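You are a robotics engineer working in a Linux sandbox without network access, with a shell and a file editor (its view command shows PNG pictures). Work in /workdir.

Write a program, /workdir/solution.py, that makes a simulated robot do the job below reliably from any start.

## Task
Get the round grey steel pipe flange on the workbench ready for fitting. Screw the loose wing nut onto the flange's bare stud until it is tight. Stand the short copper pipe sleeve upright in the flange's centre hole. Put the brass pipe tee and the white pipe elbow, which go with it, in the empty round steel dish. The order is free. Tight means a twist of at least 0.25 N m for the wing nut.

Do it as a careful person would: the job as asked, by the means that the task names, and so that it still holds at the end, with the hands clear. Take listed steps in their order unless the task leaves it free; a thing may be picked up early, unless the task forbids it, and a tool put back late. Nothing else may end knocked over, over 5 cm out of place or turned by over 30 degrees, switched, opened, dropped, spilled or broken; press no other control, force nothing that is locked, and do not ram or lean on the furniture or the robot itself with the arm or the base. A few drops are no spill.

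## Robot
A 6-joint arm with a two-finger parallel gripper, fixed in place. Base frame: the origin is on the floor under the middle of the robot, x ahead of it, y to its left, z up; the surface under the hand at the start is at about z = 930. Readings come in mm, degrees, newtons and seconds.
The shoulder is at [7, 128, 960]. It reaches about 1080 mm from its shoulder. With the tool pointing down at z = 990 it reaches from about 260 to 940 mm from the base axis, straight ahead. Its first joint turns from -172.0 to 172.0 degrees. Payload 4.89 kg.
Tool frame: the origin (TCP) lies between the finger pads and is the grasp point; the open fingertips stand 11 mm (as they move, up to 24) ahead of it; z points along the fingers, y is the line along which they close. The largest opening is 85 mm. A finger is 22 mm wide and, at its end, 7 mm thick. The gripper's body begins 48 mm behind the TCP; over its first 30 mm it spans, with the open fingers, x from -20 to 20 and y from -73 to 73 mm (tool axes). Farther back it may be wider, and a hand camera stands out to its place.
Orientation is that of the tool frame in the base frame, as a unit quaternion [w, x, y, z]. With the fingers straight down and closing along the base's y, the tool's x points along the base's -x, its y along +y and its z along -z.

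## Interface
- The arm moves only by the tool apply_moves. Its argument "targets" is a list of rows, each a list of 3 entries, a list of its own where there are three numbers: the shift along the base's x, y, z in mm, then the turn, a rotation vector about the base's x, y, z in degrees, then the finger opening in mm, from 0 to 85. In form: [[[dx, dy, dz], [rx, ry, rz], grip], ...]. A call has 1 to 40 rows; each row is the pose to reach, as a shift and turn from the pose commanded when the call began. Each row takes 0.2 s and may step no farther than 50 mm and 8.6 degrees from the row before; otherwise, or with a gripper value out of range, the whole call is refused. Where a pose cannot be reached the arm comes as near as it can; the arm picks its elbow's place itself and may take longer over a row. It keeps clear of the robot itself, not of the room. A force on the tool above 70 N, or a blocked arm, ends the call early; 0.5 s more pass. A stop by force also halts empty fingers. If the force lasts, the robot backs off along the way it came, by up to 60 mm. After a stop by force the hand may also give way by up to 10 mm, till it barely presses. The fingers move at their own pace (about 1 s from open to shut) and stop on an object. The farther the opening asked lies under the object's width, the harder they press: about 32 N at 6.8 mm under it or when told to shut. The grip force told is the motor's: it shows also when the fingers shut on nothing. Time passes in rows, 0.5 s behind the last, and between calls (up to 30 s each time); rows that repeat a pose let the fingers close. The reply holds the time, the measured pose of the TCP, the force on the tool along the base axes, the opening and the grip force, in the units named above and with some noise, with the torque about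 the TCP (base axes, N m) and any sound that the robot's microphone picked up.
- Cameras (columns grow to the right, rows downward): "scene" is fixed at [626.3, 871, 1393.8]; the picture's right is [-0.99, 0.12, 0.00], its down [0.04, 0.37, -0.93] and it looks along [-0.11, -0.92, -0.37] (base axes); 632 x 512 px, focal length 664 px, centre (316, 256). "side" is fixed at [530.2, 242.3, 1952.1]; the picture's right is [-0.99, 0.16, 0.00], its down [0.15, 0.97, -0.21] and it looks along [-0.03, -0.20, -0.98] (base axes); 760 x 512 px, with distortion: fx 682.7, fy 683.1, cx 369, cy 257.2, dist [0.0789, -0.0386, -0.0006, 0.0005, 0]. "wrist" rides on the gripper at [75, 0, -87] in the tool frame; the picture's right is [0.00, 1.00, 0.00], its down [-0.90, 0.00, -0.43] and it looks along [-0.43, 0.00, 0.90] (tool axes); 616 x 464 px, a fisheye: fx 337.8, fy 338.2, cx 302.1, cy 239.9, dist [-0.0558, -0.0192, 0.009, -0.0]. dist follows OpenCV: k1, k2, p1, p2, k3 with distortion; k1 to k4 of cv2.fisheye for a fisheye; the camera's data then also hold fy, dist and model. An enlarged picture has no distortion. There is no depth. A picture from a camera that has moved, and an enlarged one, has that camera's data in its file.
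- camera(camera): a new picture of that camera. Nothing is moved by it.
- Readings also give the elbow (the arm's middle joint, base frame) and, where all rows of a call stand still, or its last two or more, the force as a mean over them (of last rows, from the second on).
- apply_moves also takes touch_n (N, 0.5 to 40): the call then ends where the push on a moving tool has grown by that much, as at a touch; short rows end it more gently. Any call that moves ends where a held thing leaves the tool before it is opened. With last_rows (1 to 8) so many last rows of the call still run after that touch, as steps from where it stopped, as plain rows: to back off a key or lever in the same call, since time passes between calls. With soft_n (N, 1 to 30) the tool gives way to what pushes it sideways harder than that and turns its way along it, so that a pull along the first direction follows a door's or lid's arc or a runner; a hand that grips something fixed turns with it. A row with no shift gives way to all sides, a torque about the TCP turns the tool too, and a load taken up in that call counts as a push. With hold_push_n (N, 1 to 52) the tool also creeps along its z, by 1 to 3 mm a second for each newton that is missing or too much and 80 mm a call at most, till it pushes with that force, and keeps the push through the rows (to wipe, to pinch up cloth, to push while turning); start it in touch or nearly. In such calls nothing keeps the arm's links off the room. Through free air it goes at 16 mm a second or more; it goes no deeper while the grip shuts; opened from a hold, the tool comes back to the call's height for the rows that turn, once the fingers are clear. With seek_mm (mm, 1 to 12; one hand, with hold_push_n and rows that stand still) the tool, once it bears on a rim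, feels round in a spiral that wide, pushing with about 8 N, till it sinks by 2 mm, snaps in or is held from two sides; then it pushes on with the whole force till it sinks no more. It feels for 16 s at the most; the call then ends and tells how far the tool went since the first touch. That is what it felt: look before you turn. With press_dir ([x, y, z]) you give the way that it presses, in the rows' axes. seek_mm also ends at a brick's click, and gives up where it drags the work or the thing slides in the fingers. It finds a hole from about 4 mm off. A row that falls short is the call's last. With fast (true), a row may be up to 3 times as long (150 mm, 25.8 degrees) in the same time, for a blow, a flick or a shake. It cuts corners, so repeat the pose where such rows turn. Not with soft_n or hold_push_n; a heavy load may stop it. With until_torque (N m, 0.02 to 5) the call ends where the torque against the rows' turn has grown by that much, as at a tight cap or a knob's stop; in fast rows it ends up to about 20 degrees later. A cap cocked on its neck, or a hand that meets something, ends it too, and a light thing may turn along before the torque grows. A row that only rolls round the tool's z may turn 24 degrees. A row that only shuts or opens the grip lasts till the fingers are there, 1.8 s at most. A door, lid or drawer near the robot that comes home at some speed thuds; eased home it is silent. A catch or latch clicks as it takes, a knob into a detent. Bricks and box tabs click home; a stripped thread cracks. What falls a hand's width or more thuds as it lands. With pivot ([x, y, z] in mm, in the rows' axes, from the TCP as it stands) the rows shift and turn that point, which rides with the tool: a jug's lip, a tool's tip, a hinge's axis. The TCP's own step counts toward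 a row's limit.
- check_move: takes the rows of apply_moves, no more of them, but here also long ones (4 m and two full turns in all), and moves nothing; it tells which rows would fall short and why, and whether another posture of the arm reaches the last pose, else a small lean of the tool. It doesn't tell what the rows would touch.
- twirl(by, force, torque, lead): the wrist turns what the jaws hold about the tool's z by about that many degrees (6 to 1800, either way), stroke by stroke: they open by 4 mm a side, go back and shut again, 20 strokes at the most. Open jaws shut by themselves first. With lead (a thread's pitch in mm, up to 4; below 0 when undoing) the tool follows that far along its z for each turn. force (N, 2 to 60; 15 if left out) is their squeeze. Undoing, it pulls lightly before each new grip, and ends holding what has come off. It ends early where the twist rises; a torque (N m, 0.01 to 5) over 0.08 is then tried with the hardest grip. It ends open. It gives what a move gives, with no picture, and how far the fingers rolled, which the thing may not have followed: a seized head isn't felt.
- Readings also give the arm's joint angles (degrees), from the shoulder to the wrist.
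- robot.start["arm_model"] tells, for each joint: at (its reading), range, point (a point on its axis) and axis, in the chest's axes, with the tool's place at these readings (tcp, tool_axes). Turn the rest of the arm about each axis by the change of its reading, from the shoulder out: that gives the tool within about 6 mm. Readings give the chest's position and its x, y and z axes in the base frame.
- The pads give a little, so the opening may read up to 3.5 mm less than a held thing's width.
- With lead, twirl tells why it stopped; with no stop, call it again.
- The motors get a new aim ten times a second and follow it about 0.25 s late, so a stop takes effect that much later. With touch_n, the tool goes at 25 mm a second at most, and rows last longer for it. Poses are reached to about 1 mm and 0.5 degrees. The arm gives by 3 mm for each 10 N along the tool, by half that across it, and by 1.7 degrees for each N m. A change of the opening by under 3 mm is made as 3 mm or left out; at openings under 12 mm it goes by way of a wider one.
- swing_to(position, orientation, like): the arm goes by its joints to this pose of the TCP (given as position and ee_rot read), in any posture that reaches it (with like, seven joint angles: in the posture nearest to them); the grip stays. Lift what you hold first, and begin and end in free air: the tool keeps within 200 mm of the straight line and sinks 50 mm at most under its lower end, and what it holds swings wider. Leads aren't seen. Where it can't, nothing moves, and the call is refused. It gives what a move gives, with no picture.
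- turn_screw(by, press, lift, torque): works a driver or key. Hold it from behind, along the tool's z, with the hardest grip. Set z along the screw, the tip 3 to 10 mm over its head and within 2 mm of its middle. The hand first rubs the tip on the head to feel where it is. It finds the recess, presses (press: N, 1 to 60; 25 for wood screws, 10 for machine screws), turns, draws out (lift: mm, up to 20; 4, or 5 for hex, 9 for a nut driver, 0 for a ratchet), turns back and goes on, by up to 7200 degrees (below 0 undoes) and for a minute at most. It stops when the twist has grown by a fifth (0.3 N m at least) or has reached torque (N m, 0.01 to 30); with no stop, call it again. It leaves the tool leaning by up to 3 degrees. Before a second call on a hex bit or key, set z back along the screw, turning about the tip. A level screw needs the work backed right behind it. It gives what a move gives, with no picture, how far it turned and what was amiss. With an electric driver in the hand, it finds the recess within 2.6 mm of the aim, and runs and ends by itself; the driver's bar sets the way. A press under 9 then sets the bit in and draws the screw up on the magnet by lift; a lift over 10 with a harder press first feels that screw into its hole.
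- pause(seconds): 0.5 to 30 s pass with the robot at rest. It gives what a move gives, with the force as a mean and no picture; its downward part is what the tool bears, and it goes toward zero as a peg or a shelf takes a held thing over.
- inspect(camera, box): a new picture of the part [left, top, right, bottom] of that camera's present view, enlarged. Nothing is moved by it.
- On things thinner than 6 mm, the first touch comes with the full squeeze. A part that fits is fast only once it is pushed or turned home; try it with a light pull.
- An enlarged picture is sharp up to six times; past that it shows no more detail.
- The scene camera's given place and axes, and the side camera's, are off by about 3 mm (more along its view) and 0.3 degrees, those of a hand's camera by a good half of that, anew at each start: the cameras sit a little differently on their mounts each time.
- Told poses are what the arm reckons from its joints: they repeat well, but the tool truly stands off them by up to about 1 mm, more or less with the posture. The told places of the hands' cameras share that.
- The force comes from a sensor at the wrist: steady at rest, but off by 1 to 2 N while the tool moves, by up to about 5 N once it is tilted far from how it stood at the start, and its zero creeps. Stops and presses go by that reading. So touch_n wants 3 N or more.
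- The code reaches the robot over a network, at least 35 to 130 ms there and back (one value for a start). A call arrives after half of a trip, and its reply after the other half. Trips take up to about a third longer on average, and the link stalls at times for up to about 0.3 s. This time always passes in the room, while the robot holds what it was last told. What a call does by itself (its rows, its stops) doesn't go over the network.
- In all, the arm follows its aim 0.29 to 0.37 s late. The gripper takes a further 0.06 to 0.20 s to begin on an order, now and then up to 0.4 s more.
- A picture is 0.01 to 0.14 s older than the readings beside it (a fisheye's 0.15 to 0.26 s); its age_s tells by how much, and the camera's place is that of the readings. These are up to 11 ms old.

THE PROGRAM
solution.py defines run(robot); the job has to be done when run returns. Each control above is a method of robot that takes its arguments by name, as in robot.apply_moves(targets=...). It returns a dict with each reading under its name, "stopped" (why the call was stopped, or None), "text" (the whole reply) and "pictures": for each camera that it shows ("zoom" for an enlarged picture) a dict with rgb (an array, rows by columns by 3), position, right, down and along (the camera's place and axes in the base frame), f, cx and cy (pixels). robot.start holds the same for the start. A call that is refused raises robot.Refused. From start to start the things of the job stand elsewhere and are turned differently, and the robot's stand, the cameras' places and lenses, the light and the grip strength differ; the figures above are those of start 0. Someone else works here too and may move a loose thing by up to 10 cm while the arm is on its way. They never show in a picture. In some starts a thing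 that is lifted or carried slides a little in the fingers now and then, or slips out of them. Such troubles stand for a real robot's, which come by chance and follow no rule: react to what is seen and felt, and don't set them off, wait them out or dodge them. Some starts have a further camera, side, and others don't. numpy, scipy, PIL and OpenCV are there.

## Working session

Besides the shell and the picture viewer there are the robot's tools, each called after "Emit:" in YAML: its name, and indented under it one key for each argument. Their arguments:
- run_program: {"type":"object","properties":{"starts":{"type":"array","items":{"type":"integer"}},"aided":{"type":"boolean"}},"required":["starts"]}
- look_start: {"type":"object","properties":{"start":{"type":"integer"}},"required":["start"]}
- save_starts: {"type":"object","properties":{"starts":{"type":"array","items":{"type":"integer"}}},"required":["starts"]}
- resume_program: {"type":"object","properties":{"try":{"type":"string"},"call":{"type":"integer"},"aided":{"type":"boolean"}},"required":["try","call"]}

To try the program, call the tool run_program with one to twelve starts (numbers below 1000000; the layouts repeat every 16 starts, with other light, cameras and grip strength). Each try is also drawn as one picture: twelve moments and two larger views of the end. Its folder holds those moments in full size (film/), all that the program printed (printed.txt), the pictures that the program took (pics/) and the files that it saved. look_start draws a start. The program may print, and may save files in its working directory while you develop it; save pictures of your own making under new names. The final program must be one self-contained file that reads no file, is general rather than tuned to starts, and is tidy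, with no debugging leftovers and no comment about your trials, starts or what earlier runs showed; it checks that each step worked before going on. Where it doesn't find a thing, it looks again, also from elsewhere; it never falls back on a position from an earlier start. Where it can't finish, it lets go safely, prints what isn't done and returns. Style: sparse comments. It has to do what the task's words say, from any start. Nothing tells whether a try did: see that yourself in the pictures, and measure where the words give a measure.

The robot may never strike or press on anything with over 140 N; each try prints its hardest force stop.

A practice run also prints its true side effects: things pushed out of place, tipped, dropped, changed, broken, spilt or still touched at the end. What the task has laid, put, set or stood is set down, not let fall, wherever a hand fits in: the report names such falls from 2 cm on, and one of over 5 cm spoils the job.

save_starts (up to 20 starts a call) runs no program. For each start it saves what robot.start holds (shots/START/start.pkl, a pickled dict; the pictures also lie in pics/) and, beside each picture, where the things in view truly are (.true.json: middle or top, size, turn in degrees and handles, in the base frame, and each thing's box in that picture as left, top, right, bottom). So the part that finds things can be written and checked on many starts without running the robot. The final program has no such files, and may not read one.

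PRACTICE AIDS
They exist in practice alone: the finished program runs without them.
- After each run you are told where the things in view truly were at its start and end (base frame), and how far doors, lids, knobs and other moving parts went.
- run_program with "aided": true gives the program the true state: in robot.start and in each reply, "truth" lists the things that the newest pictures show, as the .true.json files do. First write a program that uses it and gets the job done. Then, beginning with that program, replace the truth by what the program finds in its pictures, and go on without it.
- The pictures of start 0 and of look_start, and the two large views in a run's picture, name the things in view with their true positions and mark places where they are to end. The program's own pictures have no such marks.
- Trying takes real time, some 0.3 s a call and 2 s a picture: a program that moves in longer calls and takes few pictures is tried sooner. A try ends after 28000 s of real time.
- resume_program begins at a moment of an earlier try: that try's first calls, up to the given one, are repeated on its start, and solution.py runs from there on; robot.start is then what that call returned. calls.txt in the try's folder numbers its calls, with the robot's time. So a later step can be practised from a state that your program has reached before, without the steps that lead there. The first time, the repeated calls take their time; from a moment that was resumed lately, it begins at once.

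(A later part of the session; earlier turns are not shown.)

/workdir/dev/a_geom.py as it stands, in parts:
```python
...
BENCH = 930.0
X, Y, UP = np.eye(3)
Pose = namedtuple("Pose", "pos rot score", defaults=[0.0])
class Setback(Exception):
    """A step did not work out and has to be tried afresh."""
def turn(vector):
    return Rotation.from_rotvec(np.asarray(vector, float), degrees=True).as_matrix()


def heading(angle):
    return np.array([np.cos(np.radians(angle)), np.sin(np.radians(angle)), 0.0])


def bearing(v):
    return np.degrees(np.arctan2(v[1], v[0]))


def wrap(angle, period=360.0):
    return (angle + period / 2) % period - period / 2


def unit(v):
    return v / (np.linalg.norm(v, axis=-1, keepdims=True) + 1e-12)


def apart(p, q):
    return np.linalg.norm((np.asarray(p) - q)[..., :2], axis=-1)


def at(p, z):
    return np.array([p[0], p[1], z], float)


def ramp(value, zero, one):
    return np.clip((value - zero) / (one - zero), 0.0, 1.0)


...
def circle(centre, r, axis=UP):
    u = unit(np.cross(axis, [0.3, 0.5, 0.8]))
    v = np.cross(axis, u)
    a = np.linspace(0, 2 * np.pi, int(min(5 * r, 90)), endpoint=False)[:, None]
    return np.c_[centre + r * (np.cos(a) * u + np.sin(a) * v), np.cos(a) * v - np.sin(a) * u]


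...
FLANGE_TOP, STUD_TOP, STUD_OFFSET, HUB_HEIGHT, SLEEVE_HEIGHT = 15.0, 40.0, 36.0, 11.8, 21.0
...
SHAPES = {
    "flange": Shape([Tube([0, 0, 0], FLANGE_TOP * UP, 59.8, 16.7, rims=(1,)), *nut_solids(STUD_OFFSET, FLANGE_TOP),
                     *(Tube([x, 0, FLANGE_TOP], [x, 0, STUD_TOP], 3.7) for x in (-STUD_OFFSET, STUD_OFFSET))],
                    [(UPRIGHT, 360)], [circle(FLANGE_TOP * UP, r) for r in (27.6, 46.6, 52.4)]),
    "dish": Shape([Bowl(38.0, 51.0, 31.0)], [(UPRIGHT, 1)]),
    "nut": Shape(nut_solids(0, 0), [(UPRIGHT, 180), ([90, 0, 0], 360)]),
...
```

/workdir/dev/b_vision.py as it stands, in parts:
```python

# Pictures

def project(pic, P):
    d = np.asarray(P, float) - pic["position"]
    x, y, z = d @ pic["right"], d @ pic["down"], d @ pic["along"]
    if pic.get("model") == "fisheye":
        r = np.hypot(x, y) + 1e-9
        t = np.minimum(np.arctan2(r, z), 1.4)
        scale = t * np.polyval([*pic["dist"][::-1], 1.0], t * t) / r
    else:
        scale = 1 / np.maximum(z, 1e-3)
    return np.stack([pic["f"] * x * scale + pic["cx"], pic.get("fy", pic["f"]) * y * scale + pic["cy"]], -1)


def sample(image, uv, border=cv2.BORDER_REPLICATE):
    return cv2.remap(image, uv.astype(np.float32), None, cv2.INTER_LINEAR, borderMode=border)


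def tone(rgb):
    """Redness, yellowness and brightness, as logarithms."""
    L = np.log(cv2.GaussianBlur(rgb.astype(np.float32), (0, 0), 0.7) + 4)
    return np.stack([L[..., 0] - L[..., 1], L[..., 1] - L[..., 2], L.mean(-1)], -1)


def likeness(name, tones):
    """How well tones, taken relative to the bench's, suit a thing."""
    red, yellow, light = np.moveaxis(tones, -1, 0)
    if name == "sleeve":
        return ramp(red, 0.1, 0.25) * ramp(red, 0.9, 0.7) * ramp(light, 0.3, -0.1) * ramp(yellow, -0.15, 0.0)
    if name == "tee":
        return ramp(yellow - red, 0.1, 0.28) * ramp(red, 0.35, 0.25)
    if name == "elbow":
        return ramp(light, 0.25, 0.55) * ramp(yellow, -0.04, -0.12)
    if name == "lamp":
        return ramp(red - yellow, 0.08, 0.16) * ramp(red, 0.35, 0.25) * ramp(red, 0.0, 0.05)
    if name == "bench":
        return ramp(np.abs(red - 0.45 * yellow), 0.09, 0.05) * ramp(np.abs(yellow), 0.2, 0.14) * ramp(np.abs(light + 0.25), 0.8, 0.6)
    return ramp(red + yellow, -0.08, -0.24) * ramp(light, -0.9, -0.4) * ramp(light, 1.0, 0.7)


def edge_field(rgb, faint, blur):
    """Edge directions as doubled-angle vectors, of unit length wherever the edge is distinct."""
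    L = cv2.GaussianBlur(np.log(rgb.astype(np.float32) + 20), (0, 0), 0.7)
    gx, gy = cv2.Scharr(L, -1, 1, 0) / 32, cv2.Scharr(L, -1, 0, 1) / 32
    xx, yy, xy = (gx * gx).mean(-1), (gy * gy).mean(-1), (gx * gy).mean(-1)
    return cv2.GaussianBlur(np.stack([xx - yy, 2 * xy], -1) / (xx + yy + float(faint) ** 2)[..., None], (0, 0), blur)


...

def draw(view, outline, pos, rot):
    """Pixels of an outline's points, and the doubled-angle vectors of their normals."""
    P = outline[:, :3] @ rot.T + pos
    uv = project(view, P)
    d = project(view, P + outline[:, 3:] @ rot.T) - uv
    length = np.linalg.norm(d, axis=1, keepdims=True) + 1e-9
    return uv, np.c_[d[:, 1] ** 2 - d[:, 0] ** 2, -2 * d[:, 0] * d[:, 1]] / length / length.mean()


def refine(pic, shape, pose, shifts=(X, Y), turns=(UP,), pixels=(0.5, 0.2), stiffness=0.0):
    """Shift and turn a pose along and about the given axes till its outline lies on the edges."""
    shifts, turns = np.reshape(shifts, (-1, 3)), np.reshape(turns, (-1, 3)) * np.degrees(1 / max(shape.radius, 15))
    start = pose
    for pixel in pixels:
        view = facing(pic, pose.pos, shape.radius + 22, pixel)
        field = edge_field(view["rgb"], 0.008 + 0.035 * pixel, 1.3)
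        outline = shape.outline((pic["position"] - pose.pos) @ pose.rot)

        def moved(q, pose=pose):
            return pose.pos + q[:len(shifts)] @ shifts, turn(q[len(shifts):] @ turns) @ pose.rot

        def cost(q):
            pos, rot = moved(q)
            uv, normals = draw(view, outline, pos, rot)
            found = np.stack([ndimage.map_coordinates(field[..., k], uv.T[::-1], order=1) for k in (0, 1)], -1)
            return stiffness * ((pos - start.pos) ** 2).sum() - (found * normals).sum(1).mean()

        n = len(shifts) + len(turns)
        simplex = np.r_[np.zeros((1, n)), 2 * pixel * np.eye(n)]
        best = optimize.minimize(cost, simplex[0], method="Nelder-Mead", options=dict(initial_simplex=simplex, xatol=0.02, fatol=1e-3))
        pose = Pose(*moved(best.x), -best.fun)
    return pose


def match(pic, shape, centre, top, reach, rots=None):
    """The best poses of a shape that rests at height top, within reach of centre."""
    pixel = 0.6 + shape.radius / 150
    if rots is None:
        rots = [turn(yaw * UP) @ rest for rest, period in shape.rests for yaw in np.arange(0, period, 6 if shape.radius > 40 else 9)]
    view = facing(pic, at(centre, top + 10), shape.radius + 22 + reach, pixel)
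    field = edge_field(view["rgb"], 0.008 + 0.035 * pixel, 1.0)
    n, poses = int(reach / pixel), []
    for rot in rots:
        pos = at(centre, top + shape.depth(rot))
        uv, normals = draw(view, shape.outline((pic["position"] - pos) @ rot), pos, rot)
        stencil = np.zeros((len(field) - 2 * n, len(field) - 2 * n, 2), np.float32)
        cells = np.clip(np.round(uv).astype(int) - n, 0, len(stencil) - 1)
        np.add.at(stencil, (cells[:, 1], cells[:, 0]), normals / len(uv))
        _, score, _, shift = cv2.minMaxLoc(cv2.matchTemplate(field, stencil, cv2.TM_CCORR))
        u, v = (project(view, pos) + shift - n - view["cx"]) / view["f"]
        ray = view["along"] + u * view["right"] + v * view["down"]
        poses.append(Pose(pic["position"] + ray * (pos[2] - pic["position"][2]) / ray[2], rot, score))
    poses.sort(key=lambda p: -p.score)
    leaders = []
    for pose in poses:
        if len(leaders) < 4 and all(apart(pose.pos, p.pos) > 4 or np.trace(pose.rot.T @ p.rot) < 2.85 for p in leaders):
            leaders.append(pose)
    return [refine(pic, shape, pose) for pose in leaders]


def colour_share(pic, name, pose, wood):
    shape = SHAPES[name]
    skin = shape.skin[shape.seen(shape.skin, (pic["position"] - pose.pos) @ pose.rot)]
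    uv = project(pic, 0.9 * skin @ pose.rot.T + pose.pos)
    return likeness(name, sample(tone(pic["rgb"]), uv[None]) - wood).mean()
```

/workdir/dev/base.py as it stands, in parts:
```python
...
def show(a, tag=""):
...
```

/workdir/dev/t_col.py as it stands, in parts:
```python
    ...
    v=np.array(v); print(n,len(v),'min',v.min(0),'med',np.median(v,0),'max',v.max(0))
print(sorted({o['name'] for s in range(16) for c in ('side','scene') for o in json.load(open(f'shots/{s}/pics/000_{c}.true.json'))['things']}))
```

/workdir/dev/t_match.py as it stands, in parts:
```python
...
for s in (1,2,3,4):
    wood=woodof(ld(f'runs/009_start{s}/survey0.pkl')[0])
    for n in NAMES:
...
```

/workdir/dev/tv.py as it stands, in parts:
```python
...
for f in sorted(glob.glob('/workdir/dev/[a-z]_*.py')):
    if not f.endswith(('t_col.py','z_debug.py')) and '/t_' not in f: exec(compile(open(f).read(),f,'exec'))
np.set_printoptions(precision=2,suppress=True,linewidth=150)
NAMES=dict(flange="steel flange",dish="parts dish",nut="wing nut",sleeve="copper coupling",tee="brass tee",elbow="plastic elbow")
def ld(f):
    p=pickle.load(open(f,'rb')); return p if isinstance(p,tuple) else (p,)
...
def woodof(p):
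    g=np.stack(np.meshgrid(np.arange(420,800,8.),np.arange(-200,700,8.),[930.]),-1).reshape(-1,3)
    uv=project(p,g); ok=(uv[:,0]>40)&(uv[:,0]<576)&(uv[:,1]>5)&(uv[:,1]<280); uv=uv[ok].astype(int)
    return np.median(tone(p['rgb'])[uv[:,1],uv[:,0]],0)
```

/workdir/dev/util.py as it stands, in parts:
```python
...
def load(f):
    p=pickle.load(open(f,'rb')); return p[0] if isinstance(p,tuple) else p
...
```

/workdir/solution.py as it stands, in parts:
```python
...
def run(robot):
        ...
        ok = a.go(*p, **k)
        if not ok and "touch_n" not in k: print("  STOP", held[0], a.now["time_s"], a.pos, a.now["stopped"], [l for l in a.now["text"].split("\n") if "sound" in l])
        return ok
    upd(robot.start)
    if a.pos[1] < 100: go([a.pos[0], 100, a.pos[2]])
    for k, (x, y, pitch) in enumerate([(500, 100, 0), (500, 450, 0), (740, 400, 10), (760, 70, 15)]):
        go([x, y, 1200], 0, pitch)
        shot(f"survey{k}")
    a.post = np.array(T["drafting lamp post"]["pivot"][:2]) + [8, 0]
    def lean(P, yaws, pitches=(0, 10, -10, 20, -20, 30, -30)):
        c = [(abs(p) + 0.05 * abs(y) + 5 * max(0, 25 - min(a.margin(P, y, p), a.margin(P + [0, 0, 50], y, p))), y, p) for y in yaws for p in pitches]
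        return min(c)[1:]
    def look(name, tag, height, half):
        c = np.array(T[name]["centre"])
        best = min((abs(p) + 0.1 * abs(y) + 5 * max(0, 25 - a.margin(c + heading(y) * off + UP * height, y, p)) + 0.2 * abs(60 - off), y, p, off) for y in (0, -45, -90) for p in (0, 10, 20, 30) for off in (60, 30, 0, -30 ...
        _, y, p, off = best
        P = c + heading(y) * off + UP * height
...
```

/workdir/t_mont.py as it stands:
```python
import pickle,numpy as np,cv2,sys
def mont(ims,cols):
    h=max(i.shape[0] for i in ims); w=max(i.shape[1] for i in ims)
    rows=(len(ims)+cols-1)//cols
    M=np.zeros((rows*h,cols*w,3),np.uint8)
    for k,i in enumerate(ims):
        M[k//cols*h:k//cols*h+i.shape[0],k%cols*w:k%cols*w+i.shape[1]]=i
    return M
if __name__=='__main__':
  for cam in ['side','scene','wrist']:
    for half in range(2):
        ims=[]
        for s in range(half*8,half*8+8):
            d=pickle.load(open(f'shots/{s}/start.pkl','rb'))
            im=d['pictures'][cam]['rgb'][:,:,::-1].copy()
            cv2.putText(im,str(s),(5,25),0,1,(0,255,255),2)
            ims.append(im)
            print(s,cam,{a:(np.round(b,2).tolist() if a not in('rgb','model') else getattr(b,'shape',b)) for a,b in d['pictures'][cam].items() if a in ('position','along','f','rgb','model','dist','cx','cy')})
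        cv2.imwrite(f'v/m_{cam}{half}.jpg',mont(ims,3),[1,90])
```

View /workdir/v/a.jpg

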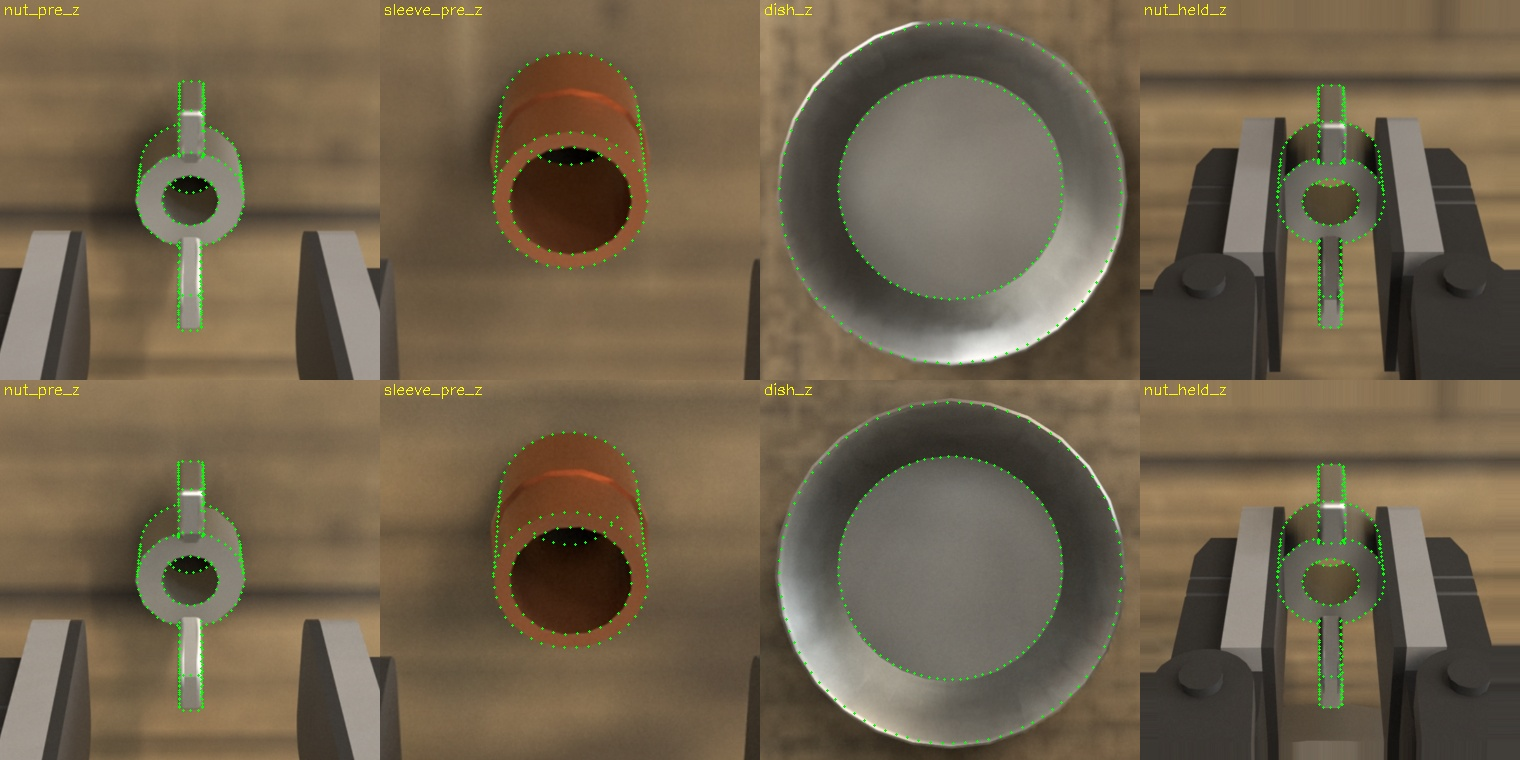

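```bash
cd /workdir && sed -i 's/Bowl(38.0, 51.0, 31.0)/Bowl(38.0, 50.8, 31.3)/' dev/a_geom.py && cat >> dev/b_vision.py <<'E'


def in_view(pic, P):
    """Which points lie within the picture and ahead of the fingertips."""
    uv, (rows, columns) = project(pic, P), pic["rgb"].shape[:2]
    d = (P - pic["position"]) @ pic["hand"]
    inside = (uv > 8).all(-1) & (uv < [columns - 8, rows - 8]).all(-1) & (unit(P - pic["position"]) @ pic["along"] > 0.6)
    return inside & (d[..., 0] > -0.56 * d[..., 2])


def lattice(step, z):
    return np.stack(np.meshgrid(np.arange(AREA[0, 0], AREA[1, 0], step), np.arange(AREA[0, 1], AREA[1, 1], step), z, indexing="ij"), -1)


AREA = np.array([[240.0, -400.0], [1120.0, 880.0]])
# Height to look at, radius of the colour patch, and radii of the rings that show from above.
CUES = {"flange": (15, 55, (16.7, 59.8)), "dish": (31, 48, (50.8,)), "nut": (12, 10, (4.6, 8.8)),
        "sleeve": (12, 10, ()), "tee": (10, 16, ()), "elbow": (12, 24, ())}


def candidates(pic, name, wood, count=3):
    """Likely places of a thing in one picture, as (promise, place)."""
    height, radius, rings = CUES[name]
    step = 1.5
    P = lattice(step, BENCH + height)[:, :, 0]
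    uv = project(pic, P)
    like = likeness(name, sample(tone(pic["rgb"]), uv) - wood).astype(np.float32)
    a = step * np.arange(-int(radius), int(radius) + 1)
    r, angle = np.hypot(a, a[:, None]), np.arctan2(a[:, None], a)
    core, halo = r < radius, (r > 1.2 * radius) & (r < 1.5 * radius)
    promise = cv2.filter2D(like, -1, core / core.sum() - halo / halo.sum())
    field = edge_field(sample(pic["rgb"], uv), 0.03, 0.6)
    for ring in rings:
        weight = np.exp(-((r - ring) / step) ** 2)
        for k, part in enumerate((np.cos(2 * angle), np.sin(2 * angle))):
            promise += cv2.filter2D(field[..., k], -1, 2 * part * weight / weight.sum() / len(rings))
    peaks = (promise == ndimage.maximum_filter(promise, 21)) & in_view(pic, P) & (promise > 0.15)
    return sorted(zip(promise[peaks], P[peaks]), key=lambda c: -c[0])[:count]
E
cat > dev/t_cand.py <<'E'
exec(open('/workdir/dev/tv.py').read())
def R_of(m):
    w,x,y,z=m['ee_rot']; return Rotation.from_quat([x,y,z,w]).as_matrix()
def rank(pics,T,tag):
    wood=woodof(pics[0]); out=[]
    for n in NAMES:
        if n not in T: continue
        c=np.array(T[n])
        if not any(in_view(p,c[None]+np.array([[0,0,0],[25,0,0],[-25,0,0.]])).all() for p in pics): continue
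        cs=sorted((q for p in pics for q in candidates(p,n,wood,5)),key=lambda q:-q[0])
        k=[i for i,q in enumerate(cs) if apart(q[1],c)<16]; w=[q for q in cs if apart(q[1],c)>=30]
        R.setdefault(n,[]).append((tag,k[0] if k else 99,cs[k[0]][0] if k else 0,w[0][0] if w else 0,apart(cs[k[0]][1],c) if k else 0))
R={}
for s in (1,2,3,4):
    D=[ld(f'runs/009_start{s}/survey{k}.pkl') for k in range(4)]
    rank([dict(p,hand=R_of(m)) for p,m,T in D],{n:D[-1][2][NAMES[n]]['centre'] for n in NAMES},100+s)
for s in range(56):
    st=pickle.load(open(f'shots/{s}/start.pkl','rb')); p=dict(st['pictures']['wrist'],hand=R_of(st))
    T={n:o['centre'] for o in json.load(open(f'shots/{s}/pics/000_wrist.true.json'))['things'] for n in NAMES if o['name']==NAMES[n] and not(n=='nut' and o['centre'][2]>950)}
    if s%16 not in (9,10,11): rank([p],T,s)
for n,v in R.items():
    v=np.array(v); print(n,len(v),'true min/med',v[:,2].min().round(2),np.median(v[:,2]).round(2),'false max',v[:,3].max().round(2),'err',v[:,4].max().round(1),'notfirst',[(int(a),int(b)) for a,b,*_ in v if b>0])
E
time python dev/t_cand.py
```

```text
flange 7 true min/med 2.2 2.46 false max 1.41 err 5.6 notfirst []
dish 4 true min/med 2.29 2.41 false max 1.7 err 4.5 notfirst []
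nut 28 true min/med 1.84 2.0 false max 1.56 err 6.7 notfirst []
sleeve 33 true min/med 0.53 0.75 false max 0.49 err 14.8 notfirst []
tee 27 true min/med 0.58 0.68 false max 0.53 err 9.6 notfirst []
elbow 37 true min/med 0.4 0.51 false max 0.79 err 8.5 notfirst [(101, 3), (103, 1), (104, 1), (51, 1)]
numpy/_core/fromnumeric.py:3860: RuntimeWarning: Mean of empty slice.
  return _methods._mean(a, axis=axis, dtype=dtype,
numpy/_core/_methods.py:136: RuntimeWarning: invalid value encountered in divide
  ret = um.true_divide(

real	0m42.238s
user	0m37.327s
sys	0m2.722s
```

```bash
cd /workdir && cat > dev/t_hull.py <<'E'
exec(open('/workdir/dev/tv.py').read())
def R_of(m):
    w,x,y,z=m['ee_rot']; return Rotation.from_quat([x,y,z,w]).as_matrix()
ims=[]
for s in (1,4):
    D=[ld(f'runs/009_start{s}/{k}.pkl') for k in ('survey0','survey1','survey2','survey3','flange','dish')]
    P=[dict(p,hand=R_of(m)) for p,m,T in D]; wood=woodof(P[0])
    Z=BENCH+np.arange(5,160,10.); V=lattice(8,Z); solid=np.ones(V.shape[:3],bool)
    for k,p in enumerate(P):
        b=(likeness('bench',tone(p['rgb'])-wood)>0.5).astype(np.uint8)
        b=cv2.erode(b,np.ones((3,3)))
        uv=project(p,V).reshape(len(V),-1,2)
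        solid&=~(sample(b.astype(np.float32),uv,cv2.BORDER_CONSTANT).reshape(solid.shape)>0.5)
        if k in(0,3):
            im=p['rgb'].copy(); im[b>0]=im[b>0]*[0.5,1,0.5]; im[likeness('lamp',tone(p['rgb'])-wood)>0.5]=[255,0,255]; ims.append(cv2.resize(im[:,:,::-1],(500,377)))
    H=(np.cumprod(solid,2)).sum(2)*10
    ims.append(cv2.resize(cv2.applyColorMap((H*255/160).astype(np.uint8),cv2.COLORMAP_JET),(500,377),interpolation=0))
cv2.imwrite('v/a.jpg',mont(ims,3))
E
python dev/t_hull.py
```

```text
(no output)
```

View /workdir/v/a.jpg

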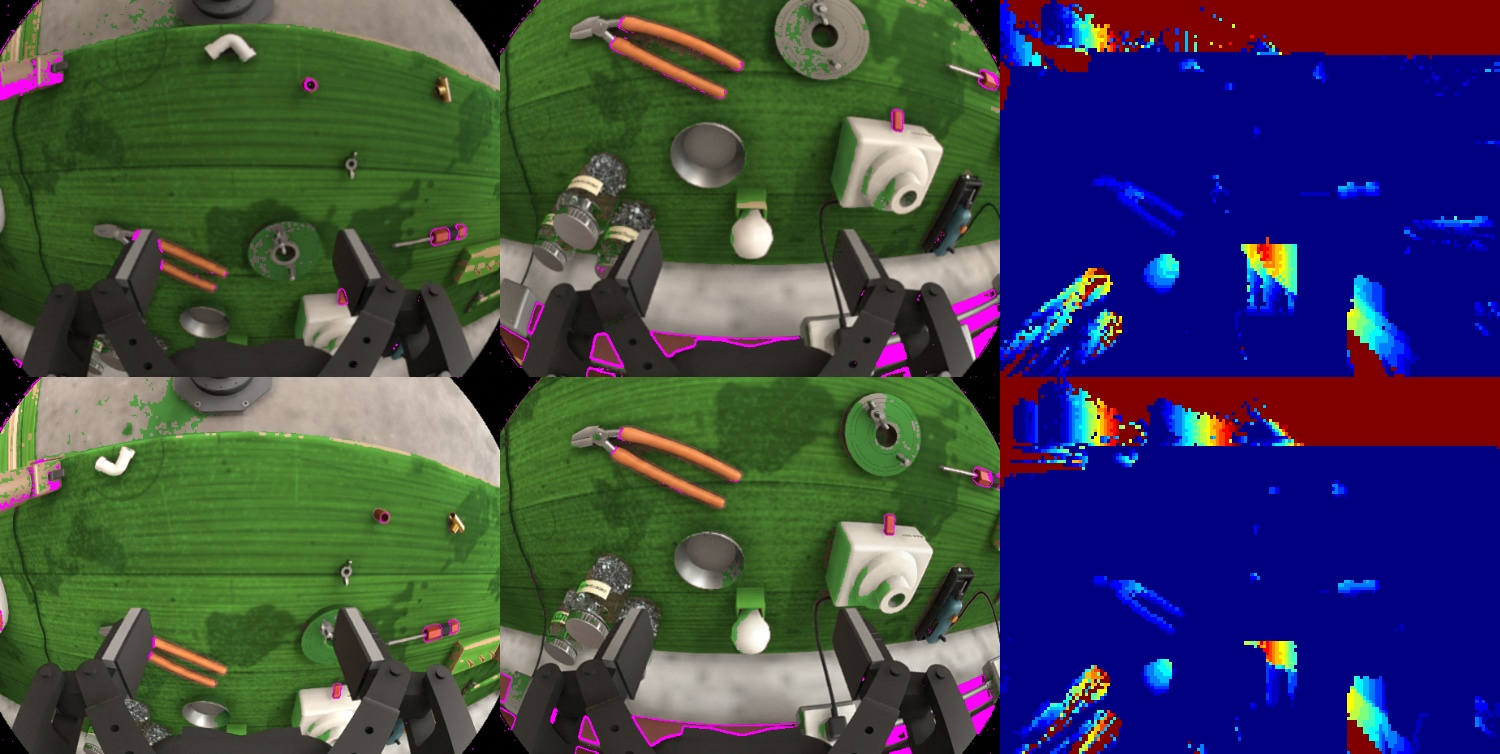

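```bash
cd /workdir && cat > dev/t_hull.py <<'E'
exec(open('/workdir/dev/tv.py').read())
def R_of(m):
    w,x,y,z=m['ee_rot']; return Rotation.from_quat([x,y,z,w]).as_matrix()
def relief(pics,wood):
    floor=lattice(2.0,BENCH)[:,:,0]
    tones=[cv2.GaussianBlur(sample(tone(p['rgb']),project(p,floor)),(0,0),0.8)-wood for p in pics]
    shown=[in_view(p,floor) for p in pics]
    V=lattice(8,BENCH+np.arange(5,160,10.)); solid=np.ones(V.shape[:3],bool); seen=np.zeros(V.shape[:3],int); B=[]
    for p,t,s in zip(pics,tones,shown):
        wooden=(likeness('bench',t)>0.5)
        light=np.where(wooden&s,t[...,2],0).astype(np.float32)
        local=cv2.blur(light,(120,120))/(cv2.blur((wooden&s).astype(np.float32),(120,120))+1e-3)
        bare=wooden&(t[...,2]<local+0.3)
        bare=ndimage.binary_opening(bare,iterations=5)&ndimage.binary_erosion(bare,iterations=2)
        B.append(bare&s)
        eye=p['position']; foot=eye+(V-eye)*((BENCH-eye[2])/(V[...,2]-eye[2]))[...,None]
        cells=((foot[...,:2]-AREA[0])/2)[...,::-1].reshape(len(V),-1,2)
        solid&=sample((bare&s).astype(np.float32),cells,cv2.BORDER_CONSTANT).reshape(solid.shape)<0.5
        seen+=sample(s.astype(np.float32),cells,cv2.BORDER_CONSTANT).reshape(solid.shape)>0.5
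    solid&=(seen>=2)|(np.cumprod(solid,2)>0)
    return (solid*(V[...,2]-BENCH+5)).max(2),B
ims=[]
for s in (1,2,4):
    D=[ld(f'runs/009_start{s}/{k}.pkl') for k in ('survey0','survey1','survey2','survey3','dish')]
    P=[dict(p,hand=R_of(m)) for p,m,T in D]; wood=woodof(P[0])
    H,B=relief(P,wood); floor=lattice(2.0,BENCH)[:,:,0]
    for k in (0,3):
        im=sample(P[k]['rgb'],project(P[k],floor)); im[B[k]]=im[B[k]]*[.5,1,.5]; ims.append(cv2.resize(im[:,:,::-1],(500,344)))
    ims.append(cv2.resize(cv2.applyColorMap((H*255/160).astype(np.uint8),cv2.COLORMAP_JET),(500,344),interpolation=0))
cv2.imwrite('v/a.jpg',mont(ims,3))
E
python dev/t_hull.py
```

```text
(no output)
```

View /workdir/v/a.jpg

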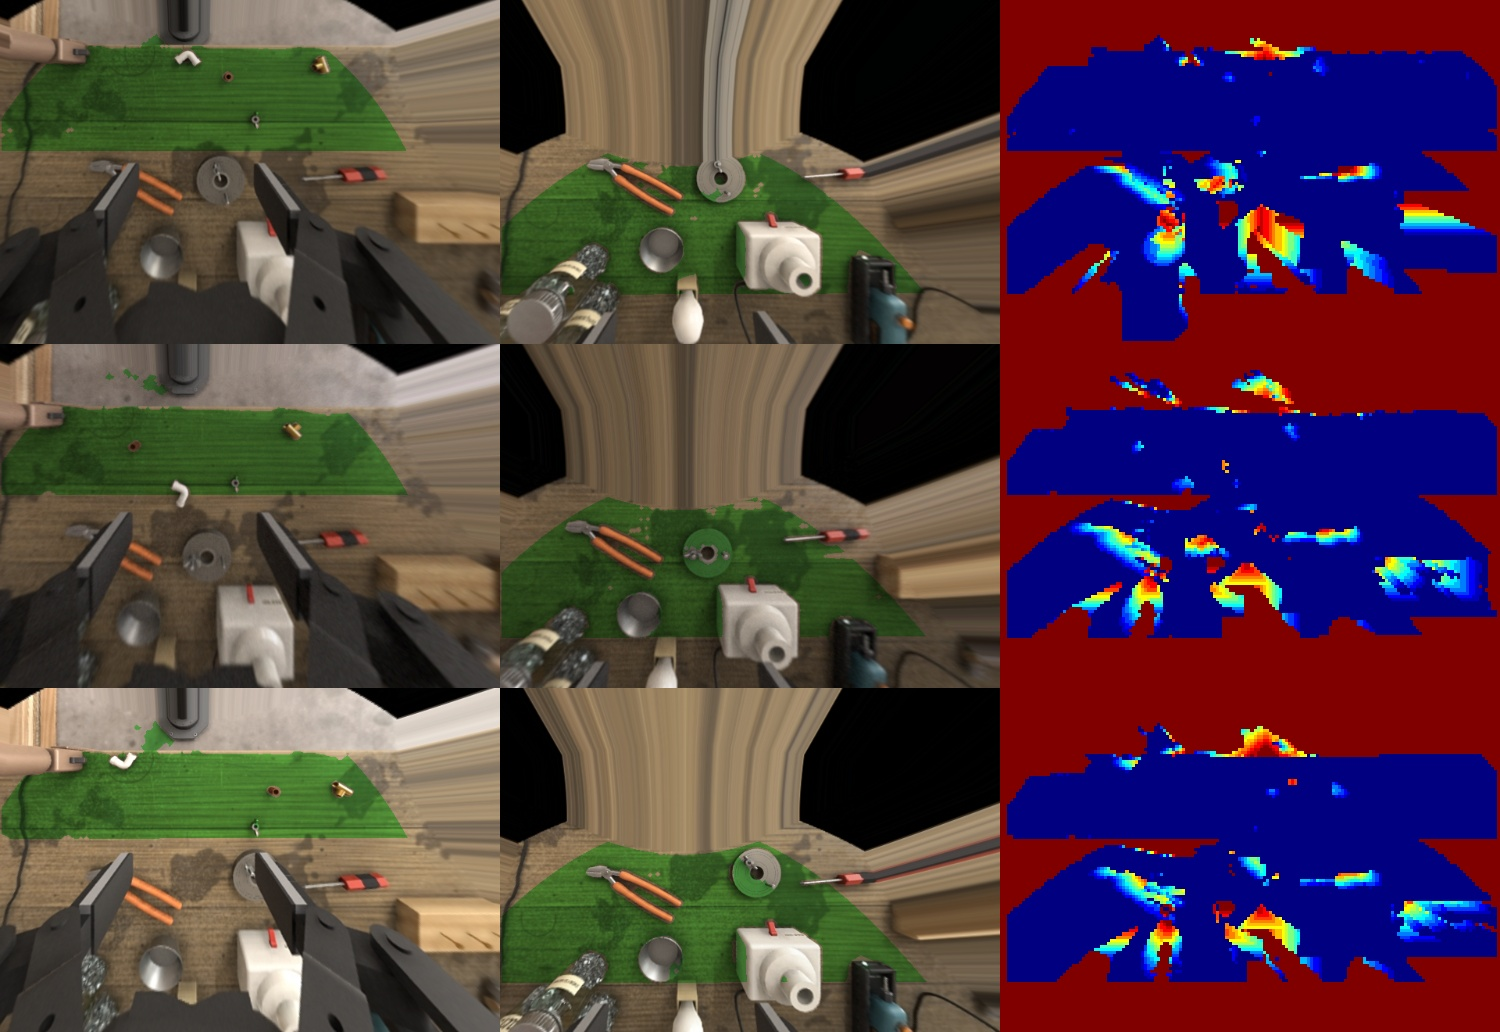

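```bash
cd /workdir
cat > dev/t_lamp.py <<'E'
exec(open('/workdir/dev/tv.py').read())
def R_of(m):
    w,x,y,z=m['ee_rot']; return Rotation.from_quat([x,y,z,w]).as_matrix()
L=[]
for s in (1,2,3,4):
    p,m,T=ld(f'runs/009_start{s}/survey0.pkl'); L.append((s,dict(p,hand=R_of(m)),T['drafting lamp post']['pivot']))
for s in range(56):
    st=pickle.load(open(f'shots/{s}/start.pkl','rb')); p=dict(st['pictures']['wrist'],hand=R_of(st))
    pv=[o['pivot'] for c in('side','scene') for o in json.load(open(f'shots/{s}/pics/000_{c}.true.json'))['things'] if o['name']=='drafting lamp post']
    if pv and 150<apart(p['position'],pv[0])<400: L.append((s,p,pv[0]))
ims=[]
for s,p,pv in L:
    c=at(pv,930); im=sample(p['rgb'],project(p,c+np.stack(np.meshgrid(np.arange(-70,110.),np.arange(-200,100.),[0.],indexing='ij'),-1)[:,:,0]))
    t=tone(im)-woodof(p) if abs(p['position'][1])<900 else 0
    pink=ramp(t[...,0]-0.5*t[...,1],0.02,0.12)
    if len(ims)<20: ims+= [im[:,:,::-1].copy(),cv2.cvtColor((pink*255).astype(np.uint8),cv2.COLOR_GRAY2BGR)]; cv2.circle(ims[-2],(200,70),3,(0,255,0),-1); cv2.putText(ims[-2],str(s),(3,14),0,.5,(0,255,255),1)
print(len(L),L[0][2]); cv2.imwrite('v/a.jpg',mont(ims,4))
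E
python dev/t_lamp.py 2>&1 | tail -3
```

```text
25 [375.0, -220.0, 930.0]
```

View /workdir/v/a.jpg

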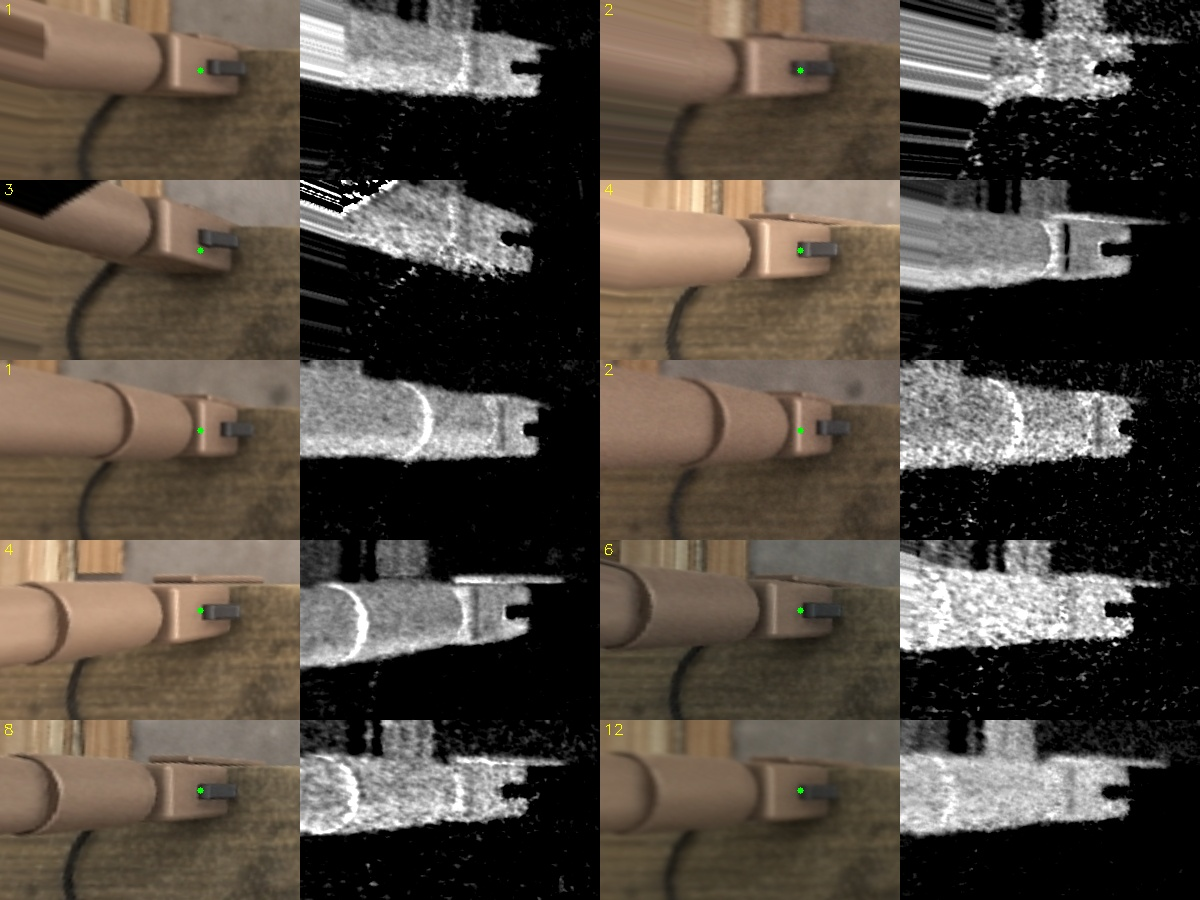

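```bash
cd /workdir && python - <<'E'
import pickle,json,numpy as np
zs=set();cs=set()
for s in range(16):
    st=pickle.load(open(f'shots/{s}/start.pkl','rb'))
    cs.add(tuple(np.round(st['chest position'])))
    zs|={o['foot_top_z'][0] for o in json.load(open(f'shots/{s}/pics/000_side.true.json'))['things'] if o['name']=='steel flange'}
print(zs,cs); m=st['arm_model']; print(type(m), str(m)[:420])
s=open('dev/b_vision.py').read()
s=s.replace('''    if name == "lamp":
        return ramp(red - yellow, 0.08, 0.16) * ramp(red, 0.35, 0.25) * ramp(red, 0.0, 0.05)
''','''    if name == "post":
        return ramp(red - 0.5 * yellow, 0.025, 0.065) * ramp(red, 0.35, 0.25) * ramp(yellow, -0.14, -0.08)
''')
s=s.replace('''        outline = shape.outline((pic["position"] - pose.pos) @ pose.rot)

''','''        outline = visible(pic, shape, pose.pos, pose.rot)

''')
s=s.replace('''draw(view, shape.outline((pic["position"] - pos) @ rot), pos, rot)''','''draw(view, visible(pic, shape, pos, rot), pos, rot)''')
s=s.replace('''def draw(view,''','''def visible(pic, shape, pos, rot):
    outline = shape.outline((pic["position"] - pos) @ rot)
    if pic.get("obscured"):
        shown = in_view(pic, outline[:, :3] @ rot.T + pos)
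        if shown.mean() > 0.25:
            return outline[shown]
    return outline


def draw(view,''')
a=s.index("AREA = np.array"); b=s.index("def candidates")
consts=s[a:b]; s=s[:a]+s[b:]
s=s.replace("# Pictures\n\n","# Pictures\n\n"+consts)
s+='''

def find_post(pic, wood):
    """The foot of the lamp's post, on the side where the forearm passes, or None."""
    P = lattice(2.0, BENCH)[:, :, 0]
    tones = cv2.GaussianBlur(sample(tone(pic["rgb"]), project(pic, P)), (0, 0), 1.5) - wood
    mask = (likeness("post", tones) > 0.5) & in_view(pic, P) & (P[..., 1] < pic["position"][1])
    labels, _ = ndimage.label(ndimage.distance_transform_edt(mask) > 6)
    sizes = np.bincount(labels[labels > 0], minlength=1)
    if sizes.max() < 150:
        return None
    core = P[labels == sizes.argmax()]
    return core[np.argsort(apart(core, pic["position"]))[:100]].mean(0)


def bare_bench(pic, wood):
    """Where a picture shows the bench's plane, and where it shows bare wood there."""
    P = lattice(2.0, BENCH)[:, :, 0]
    tones = cv2.GaussianBlur(sample(tone(pic["rgb"]), project(pic, P)), (0, 0), 0.8) - wood
    shown = in_view(pic, P)
    wooden = ((likeness("bench", tones) > 0.5) & shown).astype(np.float32)
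    usual = cv2.blur(wooden * tones[..., 2], (120, 120)) / (cv2.blur(wooden, (120, 120)) + 1e-3)
    return shown, ndimage.binary_opening(wooden * (tones[..., 2] < usual + 0.3), iterations=4)


def free_space(views, known):
    """Distance to the clutter, on a grid: what no camera could see the bench through counts as clutter."""
    V = lattice(CELL, BENCH + CELL * np.arange(0.5, 20))
    seen, through = np.zeros((2, *V.shape[:3]))
    for eye, shown, bare in views:
        foot = eye + (V - eye) * (BENCH - eye[2]) / (V[..., 2:] - eye[2])
        cells = ((foot[..., :2] - AREA[0]) / 2)[..., ::-1].reshape(len(V), -1, 2)
        for count, mask in ((seen, shown), (through, bare)):
            count += sample(mask.astype(np.float32), cells, cv2.BORDER_CONSTANT).reshape(seen.shape)
    solid = (seen > 1.5) & (through < 0.25 * seen)
    solid[..., 0] |= seen[..., 0] < 1.5
    for name, pose in known.items():
        solid[apart(V[:, :, 0], pose.pos) < SHAPES[name].radius + 14] = False
    labels, _ = ndimage.label(solid)
    solid &= np.isin(labels, labels[..., :3])
    return CELL * (ndimage.distance_transform_edt(~solid) - 0.5)
'''
s=s.replace("AREA = np.array([[240.0, -400.0], [1120.0, 880.0]])","AREA, CELL = np.array([[240.0, -400.0], [1120.0, 880.0]]), 8.0")
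open('dev/b_vision.py','w').write(s)
E
cat > dev/c_arm.py <<'E'


# The arm. A place of the hand is (x, y, z, yaw, pitch); the fingers always close level.

BASE = np.array([60.0, 0.0, 960.0])
EASE = 25.0


def frame(yaw, pitch=0.0):
    """The tool's axes: pointing down, leant towards the heading yaw by pitch."""
    return turn(yaw * UP) @ turn(-pitch * Y) @ np.diag([-1.0, 1.0, -1.0])


def raised(place, dz):
    return place + [0, 0, dz, 0, 0]


def tip_ahead(width):
    return 57.15 * np.sqrt(1 - (width / 114.3 - 0.108) ** 2) - 33.4


def finger_balls(width):
    """Balls (x, y, z, radius) that fill the fingers, in the tool frame."""
    rows = [(3.5, 3.5, 3.5), (11, 3.5, 3.5), (21, 6.5, 6.5), (33, 8, 8), (45, 13, 11)]
    return np.array([[x * (11 - r), side * (width / 2 + out), tip_ahead(width) - back, r]
                     for back, out, r in rows for x in (-1, 0, 1) for side in (-1, 1)])


def skeleton(place, width):
    """How far the arm is from its limits at a place, and balls that fill hand and forearm."""
    pos, rot = place[:3], frame(*place[3:])
    x, y, z = rot.T
    wrist = pos - 242 * z
    swing = bearing(wrist - BASE) - np.degrees(np.arcsin(min(1.0, 134 / apart(wrist, BASE))))
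    normal = heading(swing + 90)
    knuckle = wrist - 100 * unit(np.cross(z, normal))
    forearm, shoulder = knuckle - 127 * normal, BASE + 7 * normal
    span, line = np.linalg.norm(forearm - shoulder), unit(forearm - shoulder)
    along = np.clip((425 ** 2 - 392 ** 2 + span ** 2) / (2 * span), -425, 425)
    elbow = shoulder + along * line + np.sqrt(425 ** 2 - along ** 2) * np.cross(line, normal)
    roll = np.degrees(np.arctan2(np.cross(normal, y) @ z, normal @ y))
    roll = swing - place[3] + wrap(roll - swing + place[3])
    links = [(elbow, forearm, 46), (forearm - 25 * normal, knuckle, 46), (knuckle, wrist, 44), (wrist - 20 * z, pos - 95 * z, 44),
             (pos - 65 * z - 52 * y, pos - 65 * z + 52 * y, 18), (pos - 104 * z - 40 * x, pos - 104 * z + 80 * x, 24)]
    fingers = finger_balls(width)
    balls = [np.c_[np.linspace(p, q, 7), np.full(7, r)] for p, q, r in links] + [np.c_[fingers[:, :3] @ rot.T + pos, fingers[:, 3]]]
    return min(800 - span, span - 230, 160 - abs(roll), 175 - abs(place[3])), np.concatenate(balls)


def between(a, b, step, angle):
    n = max(1, np.ceil(np.linalg.norm((b - a)[:3]) / step), np.ceil(np.linalg.norm((b - a)[3:]) / angle))
    return list(np.linspace(a, b, int(n) + 1)[1:])


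class Arm:
    def __init__(self, robot):
        self.robot, self.now, self.opening = robot, robot.start, 85.0
        self.aim = self.pose

    @property
    def pose(self):
        return Pose(np.array(self.now["position"], float), Rotation.from_quat(np.roll(self.now["ee_rot"], -1)).as_matrix())

    @property
    def place(self):
        _, y, z = self.aim.rot.T
        yaw = wrap(bearing(y) - 90)
        return np.r_[self.aim.pos, yaw, np.degrees(np.arcsin(z @ heading(yaw)))]

    def send(self, places, opening=None, **options):
        """Run through places; False if the robot stopped on the way."""
        self.opening = self.opening if opening is None else float(opening)
        for k in range(0, len(places), 40):
            poses = [Pose(p[:3], frame(*p[3:])) for p in places[k:k + 40]]
            rows = [[(p.pos - self.aim.pos).tolist(), Rotation.from_matrix(p.rot @ self.aim.rot.T).as_rotvec(degrees=True).tolist(),
                     self.opening] for p in poses]
            self.now = self.robot.apply_moves(targets=rows, **options)
            astray = np.linalg.norm(self.pose.pos - poses[-1].pos) > 1.5 or np.abs(self.pose.rot - poses[-1].rot).max() > 0.025
            self.aim = self.pose if astray or self.now["stopped"] or "hold_push_n" in options else poses[-1]
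            if self.now["stopped"]:
                return False
        return True

    def go(self, *waypoints, step=40.0, angle=8.0, rest=2, **options):
        corners = [self.place, *waypoints]
        places = [p for a, b in zip(corners, corners[1:]) for p in between(a, b, step, angle)]
        return self.send(places + places[-1:] * rest, **options)

    def grip(self, opening):
        self.send([self.place], opening)
        return self.now["grip_width"]
E
cat > dev/d_job.py <<'E'


# The job

Grip = namedtuple("Grip", "point across width bias", defaults=[0.0])
GRIPS = {
    "elbow": [Grip(-5.1 * (X + Y), unit(X + Y), 27.0), Grip(16 * X - 12 * Y, Y, 20.4, 8), Grip(16 * Y - 12 * X, X, 20.4, 8)],
    "tee": [Grip(5.7 * Y, Y, 27.2), Grip(0 * X, X, 39.0, 8)],
    "nut": [Grip(9 * UP, Y, 16.0)],
    "sleeve": [Grip(8 * UP, heading(a), 16.0) for a in range(0, 180, 30)],
    "lying nut": [Grip(10.5 * UP, X, 40.0)],
    "lying sleeve": [Grip(0 * UP, X, 16.0)],
}
Hold = namedtuple("Hold", "name pos rot width pitch")
CARRY_HEIGHT = BENCH + STUD_TOP + 6
FORK, TIGHT = 11.0, 0.42
YAWS = np.arange(-150, 151, 30.0)


class Job:
    def __init__(self, robot):
        self.robot, self.arm = robot, Arm(robot)
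        self.things, self.views = {}, []
        self.hold = self.wood = self.post = self.space = self.lens_error = None
        self.nut_on = self.tight = False

    # Looking

    def photo(self, point=None, half=None):
        """A whole picture from the wrist, or an enlarged one of half mm around a point."""
        hand = self.arm.pose
        if point is None:
            pic = self.robot.camera(camera="wrist")["pictures"]["wrist"]
        else:
            first, hand0 = self.robot.start["pictures"]["wrist"], Arm(self.robot).pose
            point = hand0.rot @ ((point - hand.pos) @ hand.rot) + hand0.pos
            r = np.clip(first["f"] * half / np.linalg.norm(point - first["position"]), 52, 200)
            u, v = np.clip(project(first, point), r, np.array(first["rgb"].shape[1::-1]) - r)
            pic = self.robot.inspect(camera="wrist", box=[int(c) for c in (u - r, v - r, u + r, v + r)])["pictures"]["zoom"]
        shift = 0 if self.lens_error is None else hand.rot @ self.lens_error
        return dict(pic, position=pic["position"] + shift, hand=hand.rot, obscured=self.hold is not None)

    def stud(self, side=-1):
        flange = self.things["flange"]
        return flange.pos + side * STUD_OFFSET * flange.rot[:, 0]

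    def inside(self, name, point, radius):
        return name in self.things and apart(point, self.things[name].pos) < radius

    def supports(self, name, point, reach=0.0):
        """Heights at which a thing may rest near a point."""
        if name in ("flange", "dish"):
            return [BENCH]
        if self.inside("dish", point, 45):
            return [BENCH + 2]
        tops = [BENCH] if self.inside("flange", point, 12 + reach) or not self.inside("flange", point, 58 - reach) else []
        if self.inside("flange", point, 58 + reach) and not self.inside("flange", point, 12 - reach):
            tops.append(BENCH + FLANGE_TOP)
            if name == "nut" and apart(point, self.stud()) < 4 + reach:
                tops.append(BENCH + FLANGE_TOP + 8)
        return tops

    def identify(self, name, point, reach, least=0.45):
        """Fit a thing within reach of a point, from where the hand is, and remember it."""
        shape, rots = SHAPES[name], None
        if name == "flange" and name in self.things and (self.nut_on or self.hold):
            rots = [turn(a * UP) @ self.things[name].rot for a in range(-78, 79, 6)]
        pic = self.photo(at(point, BENCH + CUES[name][0]), shape.radius + reach + 10)
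        poses = [p for top in self.supports(name, point, reach) for p in match(pic, shape, point, top, reach, rots)]
        if name == "nut" and "flange" in self.things:
            poses = [p for p in poses if apart(p.pos, self.stud(1)) > 15]
        for pose in sorted(poses, key=lambda p: -p.score):
            if pose.score > least and (self.hold or colour_share(pic, name, pose, self.wood) > 0.3):
                self.things[name] = pose
                return pose
        return None

    def spot(self, name, pic, promise=0.0):
        """Try the likely places in a whole picture that was taken from where the hand is."""
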